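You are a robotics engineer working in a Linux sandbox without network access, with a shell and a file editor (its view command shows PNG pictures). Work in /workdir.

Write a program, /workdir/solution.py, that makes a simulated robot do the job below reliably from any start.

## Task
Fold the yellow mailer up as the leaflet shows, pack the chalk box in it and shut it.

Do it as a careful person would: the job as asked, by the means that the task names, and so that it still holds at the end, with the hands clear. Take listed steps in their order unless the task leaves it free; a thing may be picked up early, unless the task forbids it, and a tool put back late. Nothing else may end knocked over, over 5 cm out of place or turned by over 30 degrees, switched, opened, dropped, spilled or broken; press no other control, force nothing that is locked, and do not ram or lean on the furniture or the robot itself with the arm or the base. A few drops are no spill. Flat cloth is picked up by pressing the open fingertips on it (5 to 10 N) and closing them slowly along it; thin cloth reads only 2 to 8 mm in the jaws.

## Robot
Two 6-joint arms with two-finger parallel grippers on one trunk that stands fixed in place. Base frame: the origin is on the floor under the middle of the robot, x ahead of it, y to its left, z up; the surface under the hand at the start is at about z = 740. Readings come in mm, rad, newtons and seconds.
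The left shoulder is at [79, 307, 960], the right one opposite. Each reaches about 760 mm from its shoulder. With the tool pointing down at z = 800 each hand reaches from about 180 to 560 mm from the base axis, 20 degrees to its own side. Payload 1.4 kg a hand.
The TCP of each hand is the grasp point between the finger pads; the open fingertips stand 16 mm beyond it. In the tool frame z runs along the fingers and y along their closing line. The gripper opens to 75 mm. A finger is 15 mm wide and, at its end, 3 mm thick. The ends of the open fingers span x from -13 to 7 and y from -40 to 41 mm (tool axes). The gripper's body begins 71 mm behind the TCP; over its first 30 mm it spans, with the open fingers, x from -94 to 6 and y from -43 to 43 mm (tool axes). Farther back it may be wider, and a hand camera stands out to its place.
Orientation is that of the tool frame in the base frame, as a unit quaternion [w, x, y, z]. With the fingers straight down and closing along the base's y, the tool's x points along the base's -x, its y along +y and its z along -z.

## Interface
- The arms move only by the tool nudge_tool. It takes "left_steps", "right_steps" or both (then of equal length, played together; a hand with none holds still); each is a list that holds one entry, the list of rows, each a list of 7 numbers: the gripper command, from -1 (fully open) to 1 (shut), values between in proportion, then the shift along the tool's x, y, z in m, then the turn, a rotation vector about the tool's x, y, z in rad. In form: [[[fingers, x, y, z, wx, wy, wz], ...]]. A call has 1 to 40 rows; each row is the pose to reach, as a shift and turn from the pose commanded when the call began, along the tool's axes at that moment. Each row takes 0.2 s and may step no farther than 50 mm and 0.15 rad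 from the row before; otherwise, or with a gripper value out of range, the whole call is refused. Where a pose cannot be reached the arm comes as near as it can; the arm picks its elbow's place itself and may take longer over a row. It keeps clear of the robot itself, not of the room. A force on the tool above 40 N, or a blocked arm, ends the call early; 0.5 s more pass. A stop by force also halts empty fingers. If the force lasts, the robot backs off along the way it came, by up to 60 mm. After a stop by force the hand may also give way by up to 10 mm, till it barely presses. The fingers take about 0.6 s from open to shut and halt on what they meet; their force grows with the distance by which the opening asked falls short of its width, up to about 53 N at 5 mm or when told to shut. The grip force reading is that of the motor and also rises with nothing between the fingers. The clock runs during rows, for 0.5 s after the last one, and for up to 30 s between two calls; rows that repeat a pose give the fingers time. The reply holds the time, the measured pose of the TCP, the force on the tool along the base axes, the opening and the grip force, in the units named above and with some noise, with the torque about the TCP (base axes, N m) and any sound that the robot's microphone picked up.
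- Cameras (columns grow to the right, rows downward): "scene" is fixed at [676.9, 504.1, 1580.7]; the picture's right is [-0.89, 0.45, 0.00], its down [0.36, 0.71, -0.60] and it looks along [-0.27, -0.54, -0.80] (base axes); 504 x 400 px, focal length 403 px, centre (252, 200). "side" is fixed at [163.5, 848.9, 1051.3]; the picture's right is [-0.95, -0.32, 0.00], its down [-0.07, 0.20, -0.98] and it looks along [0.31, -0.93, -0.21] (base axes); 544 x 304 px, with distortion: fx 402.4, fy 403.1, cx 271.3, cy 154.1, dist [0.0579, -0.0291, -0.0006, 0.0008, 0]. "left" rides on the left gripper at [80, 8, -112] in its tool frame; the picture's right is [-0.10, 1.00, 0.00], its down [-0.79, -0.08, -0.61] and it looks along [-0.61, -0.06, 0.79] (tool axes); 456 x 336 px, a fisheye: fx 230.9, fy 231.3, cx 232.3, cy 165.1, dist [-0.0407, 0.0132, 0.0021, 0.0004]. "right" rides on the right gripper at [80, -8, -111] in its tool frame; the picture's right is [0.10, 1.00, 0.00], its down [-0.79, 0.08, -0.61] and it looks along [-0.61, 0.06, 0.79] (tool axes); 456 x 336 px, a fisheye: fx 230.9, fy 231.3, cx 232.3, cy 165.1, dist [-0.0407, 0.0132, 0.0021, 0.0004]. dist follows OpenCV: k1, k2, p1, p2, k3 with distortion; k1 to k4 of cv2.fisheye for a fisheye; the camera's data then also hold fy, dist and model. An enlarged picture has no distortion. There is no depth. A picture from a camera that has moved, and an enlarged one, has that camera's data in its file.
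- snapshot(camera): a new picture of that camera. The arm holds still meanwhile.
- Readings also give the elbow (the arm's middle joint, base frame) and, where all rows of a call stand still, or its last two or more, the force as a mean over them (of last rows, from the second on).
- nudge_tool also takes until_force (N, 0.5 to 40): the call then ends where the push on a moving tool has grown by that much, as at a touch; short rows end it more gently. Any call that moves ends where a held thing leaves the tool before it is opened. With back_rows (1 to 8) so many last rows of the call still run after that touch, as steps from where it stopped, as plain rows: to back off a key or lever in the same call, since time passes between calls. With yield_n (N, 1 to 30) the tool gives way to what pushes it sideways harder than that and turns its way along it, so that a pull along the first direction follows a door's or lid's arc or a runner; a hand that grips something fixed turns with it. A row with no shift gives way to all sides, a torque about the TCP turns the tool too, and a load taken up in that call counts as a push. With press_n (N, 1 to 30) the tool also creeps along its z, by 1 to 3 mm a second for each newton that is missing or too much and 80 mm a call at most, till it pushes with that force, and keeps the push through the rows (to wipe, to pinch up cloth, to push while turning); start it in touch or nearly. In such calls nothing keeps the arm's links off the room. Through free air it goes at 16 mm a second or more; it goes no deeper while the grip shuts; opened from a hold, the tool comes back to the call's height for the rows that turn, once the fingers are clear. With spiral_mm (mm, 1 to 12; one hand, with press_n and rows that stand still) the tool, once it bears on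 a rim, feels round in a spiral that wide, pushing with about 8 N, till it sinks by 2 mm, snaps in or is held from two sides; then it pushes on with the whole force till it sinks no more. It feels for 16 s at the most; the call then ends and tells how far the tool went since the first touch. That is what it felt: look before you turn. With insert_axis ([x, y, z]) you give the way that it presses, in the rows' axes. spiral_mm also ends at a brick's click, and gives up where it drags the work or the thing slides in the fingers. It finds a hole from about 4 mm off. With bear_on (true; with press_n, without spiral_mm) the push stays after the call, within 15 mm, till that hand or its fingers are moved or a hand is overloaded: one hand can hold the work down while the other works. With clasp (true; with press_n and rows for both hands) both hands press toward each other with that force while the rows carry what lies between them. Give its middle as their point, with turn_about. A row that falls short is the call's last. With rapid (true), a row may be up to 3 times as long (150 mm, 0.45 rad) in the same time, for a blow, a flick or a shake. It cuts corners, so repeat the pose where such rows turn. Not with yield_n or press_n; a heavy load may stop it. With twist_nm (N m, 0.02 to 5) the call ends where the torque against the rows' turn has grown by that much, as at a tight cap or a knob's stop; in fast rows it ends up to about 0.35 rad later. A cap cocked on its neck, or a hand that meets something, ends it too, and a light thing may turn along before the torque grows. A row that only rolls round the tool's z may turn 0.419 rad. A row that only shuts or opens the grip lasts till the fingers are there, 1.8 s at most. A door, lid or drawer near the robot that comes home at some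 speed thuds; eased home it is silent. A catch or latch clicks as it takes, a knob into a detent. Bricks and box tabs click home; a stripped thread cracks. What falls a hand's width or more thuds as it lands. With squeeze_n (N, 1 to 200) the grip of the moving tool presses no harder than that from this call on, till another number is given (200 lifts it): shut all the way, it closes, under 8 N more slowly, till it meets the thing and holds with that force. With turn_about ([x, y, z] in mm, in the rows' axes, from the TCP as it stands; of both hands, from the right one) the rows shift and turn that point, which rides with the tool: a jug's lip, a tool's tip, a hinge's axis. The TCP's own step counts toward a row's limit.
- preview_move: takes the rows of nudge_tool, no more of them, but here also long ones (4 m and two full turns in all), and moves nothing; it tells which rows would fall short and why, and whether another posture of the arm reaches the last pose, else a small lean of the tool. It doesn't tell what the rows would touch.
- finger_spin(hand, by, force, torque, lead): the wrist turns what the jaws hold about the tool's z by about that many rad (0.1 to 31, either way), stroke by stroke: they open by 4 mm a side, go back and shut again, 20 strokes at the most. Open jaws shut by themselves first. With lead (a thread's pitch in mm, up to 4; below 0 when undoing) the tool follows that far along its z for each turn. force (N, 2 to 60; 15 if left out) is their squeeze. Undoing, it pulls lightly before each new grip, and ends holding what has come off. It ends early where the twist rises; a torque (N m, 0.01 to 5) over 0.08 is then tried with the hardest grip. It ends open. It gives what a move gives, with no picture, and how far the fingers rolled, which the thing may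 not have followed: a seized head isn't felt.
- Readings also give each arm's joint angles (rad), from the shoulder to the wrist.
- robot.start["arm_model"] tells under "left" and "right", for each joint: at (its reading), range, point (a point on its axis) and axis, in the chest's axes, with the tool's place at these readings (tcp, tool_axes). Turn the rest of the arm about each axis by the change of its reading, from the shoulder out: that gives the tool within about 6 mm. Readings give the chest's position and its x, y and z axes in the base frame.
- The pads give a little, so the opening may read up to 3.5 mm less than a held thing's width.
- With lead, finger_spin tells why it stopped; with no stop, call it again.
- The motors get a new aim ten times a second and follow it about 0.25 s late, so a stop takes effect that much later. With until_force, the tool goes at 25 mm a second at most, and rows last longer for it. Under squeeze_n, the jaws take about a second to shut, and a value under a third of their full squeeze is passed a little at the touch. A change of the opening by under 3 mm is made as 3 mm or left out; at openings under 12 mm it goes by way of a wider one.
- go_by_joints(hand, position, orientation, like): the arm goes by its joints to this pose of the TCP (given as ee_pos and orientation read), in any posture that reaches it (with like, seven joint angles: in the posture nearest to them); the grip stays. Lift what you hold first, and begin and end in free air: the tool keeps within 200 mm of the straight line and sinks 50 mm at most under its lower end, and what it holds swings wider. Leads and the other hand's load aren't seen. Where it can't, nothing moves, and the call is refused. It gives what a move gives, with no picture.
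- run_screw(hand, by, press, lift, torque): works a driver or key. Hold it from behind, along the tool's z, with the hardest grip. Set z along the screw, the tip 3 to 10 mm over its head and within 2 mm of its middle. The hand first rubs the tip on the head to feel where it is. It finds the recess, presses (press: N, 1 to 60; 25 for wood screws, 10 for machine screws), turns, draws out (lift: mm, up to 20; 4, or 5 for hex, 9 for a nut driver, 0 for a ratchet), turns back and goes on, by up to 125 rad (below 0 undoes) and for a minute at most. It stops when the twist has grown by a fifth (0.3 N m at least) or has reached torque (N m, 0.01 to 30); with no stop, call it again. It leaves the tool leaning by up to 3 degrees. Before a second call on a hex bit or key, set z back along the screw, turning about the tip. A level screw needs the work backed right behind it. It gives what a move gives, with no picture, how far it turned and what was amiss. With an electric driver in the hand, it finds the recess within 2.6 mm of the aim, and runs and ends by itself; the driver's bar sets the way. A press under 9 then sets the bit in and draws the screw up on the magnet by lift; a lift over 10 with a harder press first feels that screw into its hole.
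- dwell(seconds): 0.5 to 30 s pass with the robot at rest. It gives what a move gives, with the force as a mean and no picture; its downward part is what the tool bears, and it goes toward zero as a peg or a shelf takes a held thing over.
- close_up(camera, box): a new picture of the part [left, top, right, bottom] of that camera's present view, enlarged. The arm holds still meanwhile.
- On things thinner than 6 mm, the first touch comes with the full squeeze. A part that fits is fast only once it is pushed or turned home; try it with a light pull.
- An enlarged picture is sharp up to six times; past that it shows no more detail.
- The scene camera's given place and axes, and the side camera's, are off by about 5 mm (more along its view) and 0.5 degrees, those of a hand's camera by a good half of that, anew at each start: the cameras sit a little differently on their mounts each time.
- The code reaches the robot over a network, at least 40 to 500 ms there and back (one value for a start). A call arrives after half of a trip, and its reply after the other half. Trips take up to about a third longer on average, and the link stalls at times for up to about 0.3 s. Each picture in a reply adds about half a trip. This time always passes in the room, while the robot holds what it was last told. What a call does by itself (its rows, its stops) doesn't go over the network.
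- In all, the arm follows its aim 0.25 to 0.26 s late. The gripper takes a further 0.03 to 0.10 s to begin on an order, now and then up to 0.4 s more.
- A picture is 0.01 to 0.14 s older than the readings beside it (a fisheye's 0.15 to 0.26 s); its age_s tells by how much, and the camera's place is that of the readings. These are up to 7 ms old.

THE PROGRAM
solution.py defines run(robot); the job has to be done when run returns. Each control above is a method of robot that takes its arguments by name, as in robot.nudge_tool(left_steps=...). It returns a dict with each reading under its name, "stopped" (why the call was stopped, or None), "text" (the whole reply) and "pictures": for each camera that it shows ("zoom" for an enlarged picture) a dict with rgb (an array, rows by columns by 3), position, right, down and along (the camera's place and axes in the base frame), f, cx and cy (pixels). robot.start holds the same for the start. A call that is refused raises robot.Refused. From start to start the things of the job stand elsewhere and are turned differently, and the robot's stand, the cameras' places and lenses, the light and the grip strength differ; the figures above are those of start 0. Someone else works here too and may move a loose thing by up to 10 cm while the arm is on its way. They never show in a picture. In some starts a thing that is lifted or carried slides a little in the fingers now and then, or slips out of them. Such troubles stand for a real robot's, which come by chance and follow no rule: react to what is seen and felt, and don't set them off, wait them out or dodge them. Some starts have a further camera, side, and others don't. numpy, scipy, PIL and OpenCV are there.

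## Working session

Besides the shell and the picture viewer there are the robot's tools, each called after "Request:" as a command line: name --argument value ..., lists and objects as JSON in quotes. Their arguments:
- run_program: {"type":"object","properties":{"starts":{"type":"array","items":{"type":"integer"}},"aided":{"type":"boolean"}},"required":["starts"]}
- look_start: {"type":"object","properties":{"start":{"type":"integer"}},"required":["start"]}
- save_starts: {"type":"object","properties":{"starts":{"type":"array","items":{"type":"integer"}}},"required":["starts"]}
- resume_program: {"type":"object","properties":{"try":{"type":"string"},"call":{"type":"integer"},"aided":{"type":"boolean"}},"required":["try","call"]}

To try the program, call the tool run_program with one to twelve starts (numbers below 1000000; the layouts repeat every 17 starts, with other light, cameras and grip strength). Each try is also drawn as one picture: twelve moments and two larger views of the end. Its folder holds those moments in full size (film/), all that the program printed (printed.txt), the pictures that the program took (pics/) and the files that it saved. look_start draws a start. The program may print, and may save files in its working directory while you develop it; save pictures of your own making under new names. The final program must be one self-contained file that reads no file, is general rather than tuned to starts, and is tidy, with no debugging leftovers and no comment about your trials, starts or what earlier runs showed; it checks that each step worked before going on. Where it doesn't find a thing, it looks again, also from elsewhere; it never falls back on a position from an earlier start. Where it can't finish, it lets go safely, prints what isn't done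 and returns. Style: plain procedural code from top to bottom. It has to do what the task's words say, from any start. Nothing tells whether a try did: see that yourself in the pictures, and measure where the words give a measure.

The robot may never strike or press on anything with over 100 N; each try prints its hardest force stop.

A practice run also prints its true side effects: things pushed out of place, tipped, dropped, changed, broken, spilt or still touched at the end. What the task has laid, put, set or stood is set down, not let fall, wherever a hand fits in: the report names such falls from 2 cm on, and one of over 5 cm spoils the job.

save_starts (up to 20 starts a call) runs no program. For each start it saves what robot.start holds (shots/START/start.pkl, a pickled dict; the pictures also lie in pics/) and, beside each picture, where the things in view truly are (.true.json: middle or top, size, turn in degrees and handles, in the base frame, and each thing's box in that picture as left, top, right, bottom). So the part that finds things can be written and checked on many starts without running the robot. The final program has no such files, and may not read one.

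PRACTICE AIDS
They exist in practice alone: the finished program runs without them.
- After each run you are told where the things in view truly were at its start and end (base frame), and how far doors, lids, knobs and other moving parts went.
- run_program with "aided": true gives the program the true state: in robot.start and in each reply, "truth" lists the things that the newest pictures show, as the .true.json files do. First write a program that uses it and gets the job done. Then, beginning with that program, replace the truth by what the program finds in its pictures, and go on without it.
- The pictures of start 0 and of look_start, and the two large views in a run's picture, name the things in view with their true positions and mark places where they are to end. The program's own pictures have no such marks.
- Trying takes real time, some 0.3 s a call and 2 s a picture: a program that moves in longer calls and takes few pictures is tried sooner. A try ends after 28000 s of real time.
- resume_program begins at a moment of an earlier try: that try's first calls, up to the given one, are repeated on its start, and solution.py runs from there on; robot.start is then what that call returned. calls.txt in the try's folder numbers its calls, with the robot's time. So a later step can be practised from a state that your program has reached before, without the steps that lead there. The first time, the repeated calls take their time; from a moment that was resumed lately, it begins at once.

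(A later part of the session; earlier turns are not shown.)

```bash
cd /workdir; wc -l p/*.py; cat d4.txt | tail -40
```

```text
  128 p/01_geom.py
  361 p/02_arm.py
  101 p/03_model.py
  178 p/04_vision.py
  109 p/05_calib.py
   95 p/06_look.py
   71 p/07_chalk.py
  162 p/08_blank.py
  268 p/09_walls.py
  169 p/10_lid.py
   83 p/99_run.py
  111 p/dev.py
    1 p/t1.py
 1837 total
```

```bash
cd /workdir; cat p/01_geom.py p/02_arm.py p/03_model.py
```

```text
"""Fold the mailer, pack the chalk box in it and shut it.

Lengths are in mm and angles in degrees; poses are 4 x 4 matrices in the base frame.
The mailer's frame sits in the middle of its floor: x toward the lid, y to the left, z up.
Card springs back, so every crease is bent well past the angle at which it is to stay.
"""
import re
from contextlib import suppress
from types import SimpleNamespace

import cv2
import numpy as np
from scipy.optimize import least_squares
from scipy.spatial import cKDTree
from scipy.spatial.transform import Rotation

TABLE = 740.0
HANDS = ('left', 'right')
SIDE = {'left': 1, 'right': -1}
OTHER = {'left': 'right', 'right': 'left'}
UP = np.array([0.0, 0.0, 1.0])
BASE = np.eye(4)

S = SimpleNamespace()  # what is known at present about the robot, the mailer and the chalk box


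class Setback(Exception):
    """A step did not go as it should."""


def need(ok, trouble):
    if not ok:
        raise Setback(trouble)


# ---------------------------------------------------------------- geometry

def cosd(a):
    return np.cos(np.radians(a))


def sind(a):
    return np.sin(np.radians(a))


def unit(v):
    v = np.asarray(v, float)
    return v / np.maximum(np.linalg.norm(v, axis=-1, keepdims=True), 1e-9)


def polar(radius, angle):
    """A point of the upright x-z plane."""
    return np.array([radius * cosd(angle), 0, radius * sind(angle)])


def steps(start, end, size):
    """Even steps of at most this size after start, up to end."""
    return np.linspace(start, end, max(1, int(np.ceil(abs(end - start) / size - 1e-6))) + 1)[1:]


def rotv(vector):
    return cv2.Rodrigues(np.asarray(vector, float))[0]


def rotvec(R):
    return Rotation.from_matrix(R).as_rotvec()


def rot(axis, angle):
    return rotv(unit(axis) * np.radians(angle))


def rx(angle):
    return rot([1, 0, 0], angle)


def ry(angle):
    return rot([0, 1, 0], angle)


def rz(angle):
    return rot([0, 0, 1], angle)


def pose(p=(0, 0, 0), R=np.eye(3)):
    T = np.eye(4)
    T[:3, :3], T[:3, 3] = R, p
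    return T


def inv(T):
    return pose(-T[:3, :3].T @ T[:3, 3], T[:3, :3].T)


def place(T, points):
    return np.asarray(points, float) @ T[:3, :3].T + T[:3, 3]


def about(point, R):
    return pose(point - R @ point, R)


def shifted(T, x=0, y=0, z=0):
    return pose([x, y, z]) @ T


def mix(A, B, t):
    return pose(A[:3, 3] + t * (B[:3, 3] - A[:3, 3]), A[:3, :3] @ rotv(t * rotvec(A[:3, :3].T @ B[:3, :3])))


def gap(A, B):
    """Distance (mm) and turn (rad) between two poses."""
    return np.linalg.norm(A[:3, 3] - B[:3, 3]), np.linalg.norm(rotvec(A[:3, :3].T @ B[:3, :3]))


def on_table(x, y, heading):
    return pose([x, y, TABLE], rz(heading))


def heading_of(T):
    return np.degrees(np.arctan2(T[1, 0], T[0, 0]))


def from_axes(p, axes):
    U, _, Vt = np.linalg.svd(np.array(axes).T)
    return pose(p, U @ Vt)


# ---------------------------------------------------------------- the arms

JOINTS = [0, 1, 3, 4, 5, 6]  # the readings that belong to real joints
CHEST = np.array([0.0, 0.0, 960.0])
STIFFNESS = np.array([80, 80, 80, 10, 10, 10.0])  # of the motors, N m / rad
SAG = np.array([0, 0.05, 0.09, 0.5, 0.7, 0])  # of the gears, which the readings miss, degrees / N m
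FRICTION = np.array([0.5, 0.7, 0.7, 0.35, 0.12, 0.1])  # N m
MASSES = (1.47, 0.98, 0.47, 0.4, 0.65)  # of the links, kg
# An arm's errors: joint offsets, camera shift and turn, sag, shoulder shift and turn.
USUAL_ERRORS = np.r_[0, 0, 0, 1.5, 0, 0, np.zeros(6), SAG, 7, 0, -2, 0, -0.6, 0]
ERROR_SPREAD = np.r_[[0.8] * 3, [2.5] * 3, [3] * 3, [0.3] * 3, 0.01, 0.04, 0.06, 0.25, 0.4, 0.3, 8, 4, 4, [0.5] * 3]

DOWN = np.diag([-1.0, 1.0, -1.0])
TIP = np.array([0, 0, 16.0])
HOME = {h: pose([300, 330 * SIDE[h], 980], DOWN) for h in HANDS}


def fingertip(y):
    return np.array([0, y, 16.0])


def shoulder(h):
    return np.array([79, 307 * SIDE[h], 960.0])


def chain(h, q):
    """The tool's pose, and each joint's axis and a point on it."""
    model, T, axes, points = S.arm_model[h], np.eye(4), [], []
    for i in JOINTS:
        axis, point = unit(model['axis'][i]), model['point'][i] + CHEST
        axes.append(T[:3, :3] @ axis)
        points.append(place(T, point))
        T = T @ about(point, rotv(axis * (q[i] - model['at'][i])))
    return T @ from_axes(model['tcp'] + CHEST, model['tool_axes']), np.array(axes), np.array(points)


def fk(h, q):
    return chain(h, q)[0]


def angle_about(axis, a, b):
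    a, b = a - axis * (a @ axis), b - axis * (b @ axis)
    return np.arctan2(axis @ np.cross(a, b), a @ b)


def ik(h, T):
    """The joint angles for a pose, and how far (rad) they stay from their limits: below 0 it is out of reach."""
    model = S.arm_model[h]
    rest, axes, points = S.rest_chain[h]
    wrist = points[5] + axes[5] * ((points[4] - points[5]) @ axes[5])
    across, motion = axes[1], T @ inv(rest)
    swivel = angle_about(axes[0], np.cross(across, UP), place(motion, wrist) - points[0])
    motion = about(points[0], rotv(-swivel * axes[0])) @ motion
    pointing = motion[:3, :3] @ axes[5]
    level = np.cross(across, axes[4])
    level *= np.sign(level @ axes[5])
    sideways = pointing @ across
    yaw = angle_about(axes[4], axes[5], across * sideways + level * np.sqrt(max(0, 1 - sideways ** 2)))
    pitch = angle_about(across, level, pointing)
    roll = rotvec((rotv(across * pitch) @ rotv(axes[4] * yaw)).T @ motion[:3, :3]) @ axes[5]
    spans = [place(motion, wrist) - rotv(across * pitch) @ (wrist - points[3]) - points[1],
             points[2] - points[1], points[3] - points[2]]
    reach, upper, fore = (v - across * (v @ across) for v in spans)
    cosine = (reach @ reach - upper @ upper - fore @ fore) / (2 * np.linalg.norm(upper) * np.linalg.norm(fore))
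    bend = angle_about(across, upper, fore)
    elbow = np.sign(bend) * np.arccos(np.clip(cosine, -1, 1)) - bend
    lift = angle_about(across, upper + rotv(across * elbow) @ fore, reach)
    q = np.array(model['at'], float)
    q[JOINTS] += [swivel, lift, elbow, pitch - lift - elbow, yaw, roll]
    q[6] = (q[6] + np.pi) % (2 * np.pi) - np.pi
    low, high = np.array(model['range'])[JOINTS].T
    return q, -abs(cosine) if abs(cosine) > 1 else np.minimum(q[JOINTS] - low, high - q[JOINTS]).min()


def joint_torques(h, q, force, moment):
    """What a force (N) and moment (N m) at the TCP come to in each joint."""
    T, axes, points = chain(h, q)
    return np.cross(axes, T[:3, 3] - points) @ force / 1000 + axes @ moment


def weight_torques(h, q):
    T, axes, points = chain(h, q)
    centres = [*(points[1:5] + points[2:6]) / 2, place(T, [-40, 0, -85])]
    torques = np.zeros(6)
    for k, (centre, mass) in enumerate(zip(centres, MASSES), 2):
        torques[:k] -= 9.81 * mass / 1000 * np.cross(axes[:k], centre - points[:k])[:, 2]
    return torques


def bent(h, q, by, errors):
    """The true pose of the tool where the motors read q and the joints are off by these degrees."""
    q = np.array(q, float)
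    q[JOINTS] += np.radians(by)
    return about(shoulder(h) - 40 * UP, rotv(np.radians(errors[21:]))) @ pose(errors[18:21]) @ fk(h, q)


def correction(h, q, load=0):
    """What turns the pose that is read into the true one."""
    errors = S.errors[h]
    return bent(h, q, errors[:6] + errors[12:18] * weight_torques(h, q) + SAG * load, errors) @ inv(fk(h, q))


def read_pose(h):
    w, x, y, z = S.reading[h + '_orientation']
    return pose(S.reading[h + '_ee_pos'], Rotation.from_quat([x, y, z, w]).as_matrix())


def hand(h):
    """Where the hand truly is."""
    q = S.reading[h + '_joint angles']
    torques = joint_torques(h, q, S.reading[h + '_ft_force'], S.reading[h + '_torque'])
    return correction(h, q, torques - np.clip(torques, -FRICTION, FRICTION)) @ read_pose(h)


def opening(h):
    return S.reading[h + '_opening']


def as_read(h, T):
    """The pose to command for the hand to be truly at T."""
    asked = T
    for _ in range(2):
        asked = inv(correction(h, ik(h, asked)[0])) @ T
    return asked


def slack(h, T):
    return ik(h, as_read(h, T))[1]


def loaded(h, T, force, at=None, moment=(0, 0, 0)):
    """The pose to aim at so that the soft arm, standing at T, pushes with this force (at the fingertips)."""
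    at = place(T, TIP) if at is None else at
    q = ik(h, as_read(h, T))[0]
    torques = joint_torques(h, q, force, np.cross(at - T[:3, 3], force) / 1000 + moment)
    beyond = q.copy()
    beyond[JOINTS] += torques * (1 / STIFFNESS + np.radians(SAG))
    return fk(h, beyond) @ inv(fk(h, q)) @ T


def aim(h, frame, p, yaw=0, out=0, near=0, point=TIP):
    """The pose that puts a point of the tool at p, leaning outward and toward the front.

    It is written for the left hand and mirrored for the right one.
    """
    R = rx(-out) @ ry(-near) @ rz(yaw) @ DOWN
    return mirrored(h, frame, pose(p - R @ point, R))


def mirrored(h, frame, T):
    flip = np.diag([1, SIDE[h], 1, 1.0])
    return frame @ flip @ T @ flip


def leaning(frame, p, yaw=0, lean=0, toward=0, point=TIP):
    """The pose that puts a point of the tool at p, leaning toward a heading of the frame."""
    R = rot([-sind(toward), cosd(toward), 0], lean) @ rz(yaw) @ DOWN
    return frame @ pose(p - R @ point, R)


def aloft(h, T, height):
    """A pose over T's fingertips: upright, or leaning toward the shoulder as far as the wrist needs."""
    p = np.r_[place(T, TIP)[:2], TABLE + height]
    upright = rotv(unit(np.cross(T[:3, 2], -UP)) * np.arccos(np.clip(-T[2, 2], -1, 1))) @ T[:3, :3]
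    for lean in range(0, 60, 8):
        R = rot(np.cross(UP, shoulder(h) - p), lean) @ upright
        if ik(h, pose(p - R @ TIP, R))[1] > 0.2:
            break
    return pose(p - R @ TIP, R)


def block(xs, ys, zs):
    return np.stack(np.meshgrid(*(np.linspace(*span, 4) for span in (xs, ys, zs))), -1).reshape(-1, 3)


def hand_parts(width):
    """Convex pieces of a gripper in its tool frame: fingers, body, wrist and camera."""
    profile = ((16, -7, 4), (0, -21, 6), (-20, -39, 12), (-42, -73, 20), (-58, -98, 24))
    finger = np.array([(x, width / 2 + y, z) for z, far, thick in profile for x in (7, far) for y in (-1, thick)])
    half = max(45, width / 2 + 26)
    return [finger, finger * [1, -1, 1], block((-102, 8), (-half, half), (-86, -56)),
            block((-78, -10), (-34, 34), (-200, -84)), block((-10, 104), (-24, 24), (-137, -102))]


def room(T, width=0):
    """How far a hand at T stays from the robot's own platform and from the leaflet."""
    x, y, z = place(T, np.vstack(hand_parts(width))).T
    platform = np.hypot(np.maximum(x - 180, 0), np.maximum(np.abs(z - 842) - 26, 0))
    return min(platform.min(), np.maximum(S.far + 0.3 * (z - TABLE) - x, -90 - y).min())


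def obstacles(*standing):
    """Points all over the mailer and round the hands that stand still."""
    grown = [place(hand(h), part + 25 * unit(part - part.mean(0))) for h in standing for part in hand_parts(opening(h))]
    return cKDTree(np.vstack([card_points(), *grown]))


def clearance(T, things, width=0):
    """How far a hand at T stays from the table, these things and the rest of the room."""
    points = place(T, np.vstack(hand_parts(width)))
    return min(room(T, width), points[:, 2].min() - TABLE, things.query(points)[0].min())


def route(h, T, things):
    """Waypoints through free air to T, by even turns of the joints: directly, or else round about."""
    def detours(end):
        poses = [end @ pose([0, 0, -70]), shifted(end, z=90), aloft(h, end, 250)]
        return [[]] + [[q] for q, spare in (ik(h, as_read(h, P)) for P in poses) if spare > 0]

    start, ways = hand(h), []
    enough = min(35, clearance(start, things, S.grip[h]), clearance(T, things, S.grip[h])) - 4
    for stations in sorted([first + last for first in detours(start) for last in detours(T)], key=len):
        joints = [ik(h, S.aim[h])[0], *stations, ik(h, as_read(h, T))[0]]
        between = [a + t * (b - a) for a, b in zip(joints, joints[1:])
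                   for t in steps(0, 1, 1 / 3 / np.ceil(0.01 + 4 * np.abs(b - a).max()))]
        way = [correction(h, q) @ fk(h, q) for q in between[:-1]] + [T]
        ways.append((min(clearance(point, things, S.grip[h]) for point in way), way[2::3]))
        if ways[-1][0] > enough:
            break
    return max(ways, key=lambda way: way[0])[1]


# ---------------------------------------------------------------- moving

def rows_between(A, B, step, turn):
    distance, angle = gap(A, B)
    return int(max(distance / step, angle / turn)) + 1


def move(paths=None, grips=None, step=30, turn=0.13, hold=1, **options):
    """Take the hands through their poses together. Openings are one for the whole move, or one for each pose."""
    paths, grips = paths or {}, grips or {}
    poses, widths = {}, {}
    for h in {**paths, **grips}:
        path = paths.get(h, [])
        poses[h] = [S.aim[h]] + [as_read(h, T) for T in ([path] if isinstance(path, np.ndarray) else path)]
        need(all(ik(h, T)[1] > -0.2 for T in poses[h][1:]), f'the {h} hand cannot reach its place')
        width = grips.get(h, S.grip[h])
        widths[h] = [S.grip[h], *width] if np.ndim(width) else [width]
    count = max(2, *map(len, poses.values()))
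    for series in (*poses.values(), *widths.values()):
        series += [series[-1]] * (count - len(series))
    rows = {h: [] for h in poses}
    for i in range(1, count):
        n = max(rows_between(P[i - 1], P[i], step, turn) for P in poses.values())
        for h in rows:
            rows[h] += [(mix(*poses[h][i - 1:i + 1], k / n), np.interp(k, [0, n], widths[h][i - 1:i + 1]))
                        for k in range(1, n + 1)]
    play({h: rows[h] + rows[h][-1:] * hold for h in rows}, **options)


def play(rows, carrying=False, **options):
    """Send the rows. A crease that springs out of the fingers stops the robot; then the rest is sent again."""
    while any(rows.values()):
        lists = {}
        for h in rows:
            changes = [(inv(S.aim[h]) @ T, np.clip(1 - width / 37.5, -1, 1)) for T, width in rows[h][:40]]
            lists[h + '_steps'] = [[np.r_[grip, D[:3, 3] / 1000, rotvec(D[:3, :3])].tolist() for D, grip in changes]]
        reply = S.robot.nudge_tool(**lists, **options)
        stopped = reply['stopped']
        row = re.search(r'row (\d+)', stopped or '')
        done = int(row[1]) if row else len(changes)
        for h in rows:
            S.aim[h], S.grip[h] = rows[h][done - 1]
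        rows, wanted = {h: rows[h][done:] for h in rows}, dict(S.aim)
        take_reading(reply)
        if stopped:
            need('left the' in stopped and not carrying, 'the arm was stopped: ' + stopped)
            rest = max(map(len, rows.values()))
            n = max(rows_between(S.aim[h], wanted[h], 30, 0.13) for h in HANDS)
            rows = {h: [(mix(S.aim[h], wanted[h], k / n), S.grip[h]) for k in range(1, n + 1)]
                    + rows.get(h, [(wanted[h], S.grip[h])] * rest) for h in HANDS}


def take_reading(reply):
    S.reading = reply
    S.clicks += str(reply.get('heard', '')).count('click')
    for h in HANDS:
        notes = ' '.join(str(reply[key]) for key in reply if key.startswith(h + ' hand'))
        shortfalls = [float(mm) for mm in re.findall(r'short by ([\d.]+) mm', notes)]
        if reply['stopped'] or notes:
            S.adrift.add(h)
        if reply['stopped'] or max(shortfalls, default=0) > 25:
            S.aim[h] = read_pose(h)


def wait(seconds):
    take_reading(S.robot.dwell(seconds=seconds))


def regain_aim(h):
    """After a stop the commanded pose is known only roughly; in free air it is set afresh."""
    x, y, z, w = Rotation.from_matrix(S.aim[h][:3, :3]).as_quat().tolist()
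    with suppress(S.robot.Refused):
        take_reading(S.robot.go_by_joints(hand=h, position=S.aim[h][:3, 3].tolist(), orientation=[w, x, y, z],
                                          like=list(S.reading[h + '_joint angles'])))
        S.adrift.discard(h)


def travel(goals, grips=None, hold=0):
    """Go through free air; the fingers take their new opening on the way."""
    goals = {h: T for h, T in goals.items() if not np.allclose(as_read(h, T), S.aim[h], atol=0.01)}
    if goals or grips:
        things = obstacles(*set(HANDS) - set(goals))
        move({h: route(h, T, things) for h, T in goals.items()}, grips, step=45, turn=0.145, hold=hold, squeeze_n=200)
    for h in S.adrift & set(goals):
        regain_aim(h)


def park(*hands):
    travel({h: HOME[h] for h in hands})


def withdraw(*hands):
    """Take the load off, draw the fingers back along their own line and raise them."""
    paths = {}
    for h in hands:
        T = shifted(hand(h), z=5)
        paths[h] = [T, shifted(T, z=10) @ pose([0, 0, -65])]
    move(paths, hold=0)


def settle(h, T, point=TIP, axes=(1, 1, 1), tolerance=0.8, tries=2):
    """Bring a point of the tool to its place at T; gives the shift that this took."""
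    shift = np.zeros(3)
    for _ in range(tries):
        error = (place(T, point) - place(hand(h), point)) * axes
        if np.linalg.norm(error) < tolerance:
            break
        shift += error
        move({h: pose(shift) @ T})
    return pose(shift)


def trace(stages, fixes=None, limit=22):
    """Go through stages of {hand: (pose, force)}, making up after each for how far the soft arms fell short."""
    fixes = fixes or {h: np.zeros(6) for h in stages[0]}
    for stage in stages:
        aims = {h: loaded(h, T, force) for h, (T, force) in stage.items()}
        move({h: pose(fixes[h][:3]) @ about(place(T, TIP), rotv(fixes[h][3:])) @ T for h, T in aims.items()},
             step=9, turn=0.12, hold=0)
        for h, (T, _) in stage.items():
            now, fix = hand(h), fixes[h]
            fix += 0.7 * np.r_[place(T, TIP) - place(now, TIP), rotvec(T[:3, :3] @ now[:3, :3].T)]
            fix[:3] *= limit / max(limit, np.linalg.norm(fix[:3]))
            fix[3:] *= limit / max(limit, 200 * np.linalg.norm(fix[3:]))
        note('trace', *stage, level=2)  #dev
    return fixes


def hold_down(h, T, force):
    """Press the shut fingertips on the mailer at T: lightly first, so that they do not skid."""
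    travel({h: shifted(T, z=9) @ pose([0, 0, -70])}, {h: 0})
    move({h: shifted(T, z=9)})
    shift = settle(h, shifted(T, z=9), tolerance=1.5, tries=1)
    move({h: shift @ loaded(h, T, -2 * UP)}, step=6)
    need(gap(hand(h), T)[0] < 12, 'the fingertips did not get down to the floor')
    move({h: [shift @ loaded(h, T, -share * force * UP) for share in (0.15, 0.3, 1)]}, step=12)
    note('hold', h)  #dev


# ---------------------------------------------------------------- the mailer's panels

CARD = 1.6  # thickness
CHALK = np.array([100.0, 52.0, 24.0])


def make_panel(parent, hinge, axis, outline):
    """A panel as it lies in the flat blank, with points along its rim and over its face."""
    outline = np.array(outline, float)
    turning = np.sign(cv2.contourArea(outline.astype('f4'), True))
    rim, outward = [], []
    for a, b in zip(outline, np.roll(outline, -1, 0)):
        n = int(round(np.linalg.norm(b - a) / 5))
        rim += [[*(a + (b - a) * (k + 0.5) / n), CARD / 2] for k in range(n)]
        outward += [turning * unit([b[1] - a[1], a[0] - b[0], 0])] * n
    corner = outline.min(0) - 2
    mask = np.zeros(np.ceil(2 * (outline.max(0) + 2 - corner)).astype(int)[::-1], 'u1')
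    cv2.fillPoly(mask, [np.round(2 * (outline - corner)).astype('i4')], 1)
    rows, columns = np.nonzero(mask[20::40, 20::40])
    face = np.c_[corner + 10 + 20 * np.c_[columns, rows], np.full(len(rows), CARD / 2)]
    return SimpleNamespace(parent=parent, hinge=np.array([*hinge, CARD / 2]), axis=np.array([*axis, 0.0]),
                           rim=np.array(rim), outward=np.array(outward), face=face, corner=corner, mask=mask)


def make_panels():
    def whole(half):
        return half + [(x, -y) for x, y in half[::-1]]

    notch = [(-107.2, 10.5), (-101.8, 9.1), (-98, 5.2), (-96.7, 0)]
    flap = [(217.6, 82.6), (241, 82.6), (249.6, 80.9), (256.9, 76), (261.8, 68.7), (263.5, 60)]
    ear = np.array([(57.8, 93.3), (58.5, 140.6), (62.2, 143.8), (90.2, 143.8), (104.3, 118.8), (106.2, 93.3)])
    outer = np.array([(-56, 95.6), (-56, 147.2), (56, 147.2), (56, 95.6)])
    top = np.array([(-53.3, 147.2), (-53.2, 152.6), (53.2, 152.6), (53.3, 147.2)])
    inner = [(53.2, 152.6), (50.6, 201.2), (39.5, 201.2), (38, 202.8), (21.5, 202.8), (20, 201.2)]
    inner = np.array(inner + [(-x, y) for x, y in inner[::-1]])
    wing = np.array([(110, 87.2), (112, 96), (117.3, 104.7), (124, 111.3), (132, 117.5), (156, 130.1),
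                     (196.6, 130.1), (212, 87.2)])
    panels = {
        'floor': make_panel(None, (0, 0), (1, 0), whole([(-56, 95.6), (56, 95.6)])),
        'front': make_panel('floor', (-56, 0), (0, 1), whole([(-56, 93.1), (-107.2, 93.1)] + notch)),
        'back': make_panel('floor', (56, 0), (0, -1), whole([(56, 93.1), (107.9, 93.1)])),
        'lid': make_panel('back', (107.9, 0), (0, -1), whole([(107.9, 87.2), (217.6, 87.2)])),
        'flap': make_panel('lid', (217.6, 0), (0, -1), whole(flap)),
    }
    for side, s in SIDE.items():
        for name, parent, y, outline in (('front ear', 'front', 93.3, ear * [-1, 1]), ('back ear', 'back', 93.3, ear),
                                         ('outer', 'floor', 95.6, outer), ('top', side + ' outer', 147.7, top),
                                         ('inner', side + ' top', 152.6, inner), ('wing', 'lid', 87.4, wing)):
            panels[f'{side} {name}'] = make_panel(parent, (0, y * s), (s, 0), outline * [1, s])
    return panels


PANELS = make_panels()
FLAT = {name: 0.0 for name in PANELS if name != 'floor'}
RIM = {key: np.vstack([getattr(panel, key) for panel in PANELS.values()]) for key in ('rim', 'outward')}
RIM_PANEL = np.repeat(np.arange(len(PANELS)), [len(panel.rim) for panel in PANELS.values()])


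def panel_frames(mailer, angles):
    """For each panel, the motion that takes it from the flat blank to its place."""
    frames = {'floor': mailer}
    for name, angle in angles.items():
        panel = PANELS[name]
        frames[name] = frames[panel.parent] @ about(panel.hinge, rotv(panel.axis * np.radians(angle)))
    return frames


def frame_of(name, **angles):
    """A panel's frame as the mailer stands now, or with other angles at some creases."""
    return panel_frames(S.mailer, {**S.angles, **angles})[name]


def carry(frames, panels, points):
    """Points of the flat blank, each moved with its own panel."""
    T = np.array(list(frames.values()))[panels]
    return np.einsum('nij,nj->ni', T[:, :3, :3], points) + T[:, :3, 3]


def card_points():
    frames = panel_frames(S.mailer, S.angles)
    return np.vstack([place(frames[name], np.vstack([panel.rim, panel.face])) for name, panel in PANELS.items()])


def on_panel(name, points):
    panel = PANELS[name]
    cells = np.round(2 * (points[..., :2] - panel.corner)).astype(int)
    return panel.mask[np.clip(cells[..., 1], 0, panel.mask.shape[0] - 1),
                      np.clip(cells[..., 0], 0, panel.mask.shape[1] - 1)] > 0


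def first_hit(frames, eye, points):
    """Along the rays from the eye through the points: how far beyond each the card is met, and its normal there."""
    share, normals = np.full(len(points), 99.0), np.zeros(points.shape)
    for name, frame in frames.items():
        origin, rays = place(inv(frame), eye), (points - eye) @ frame[:3, :3]
        t = np.clip((CARD / 2 - origin[2]) / (rays[:, 2] + 1e-9), -1, 99)
        hit = (t > 0) & (t < share) & on_panel(name, origin + t[:, None] * rays)
        share[hit], normals[hit] = t[hit], frame[:3, 2] * np.sign(origin[2])
    return (share - 1) * np.linalg.norm(points - eye, axis=1), normals
```

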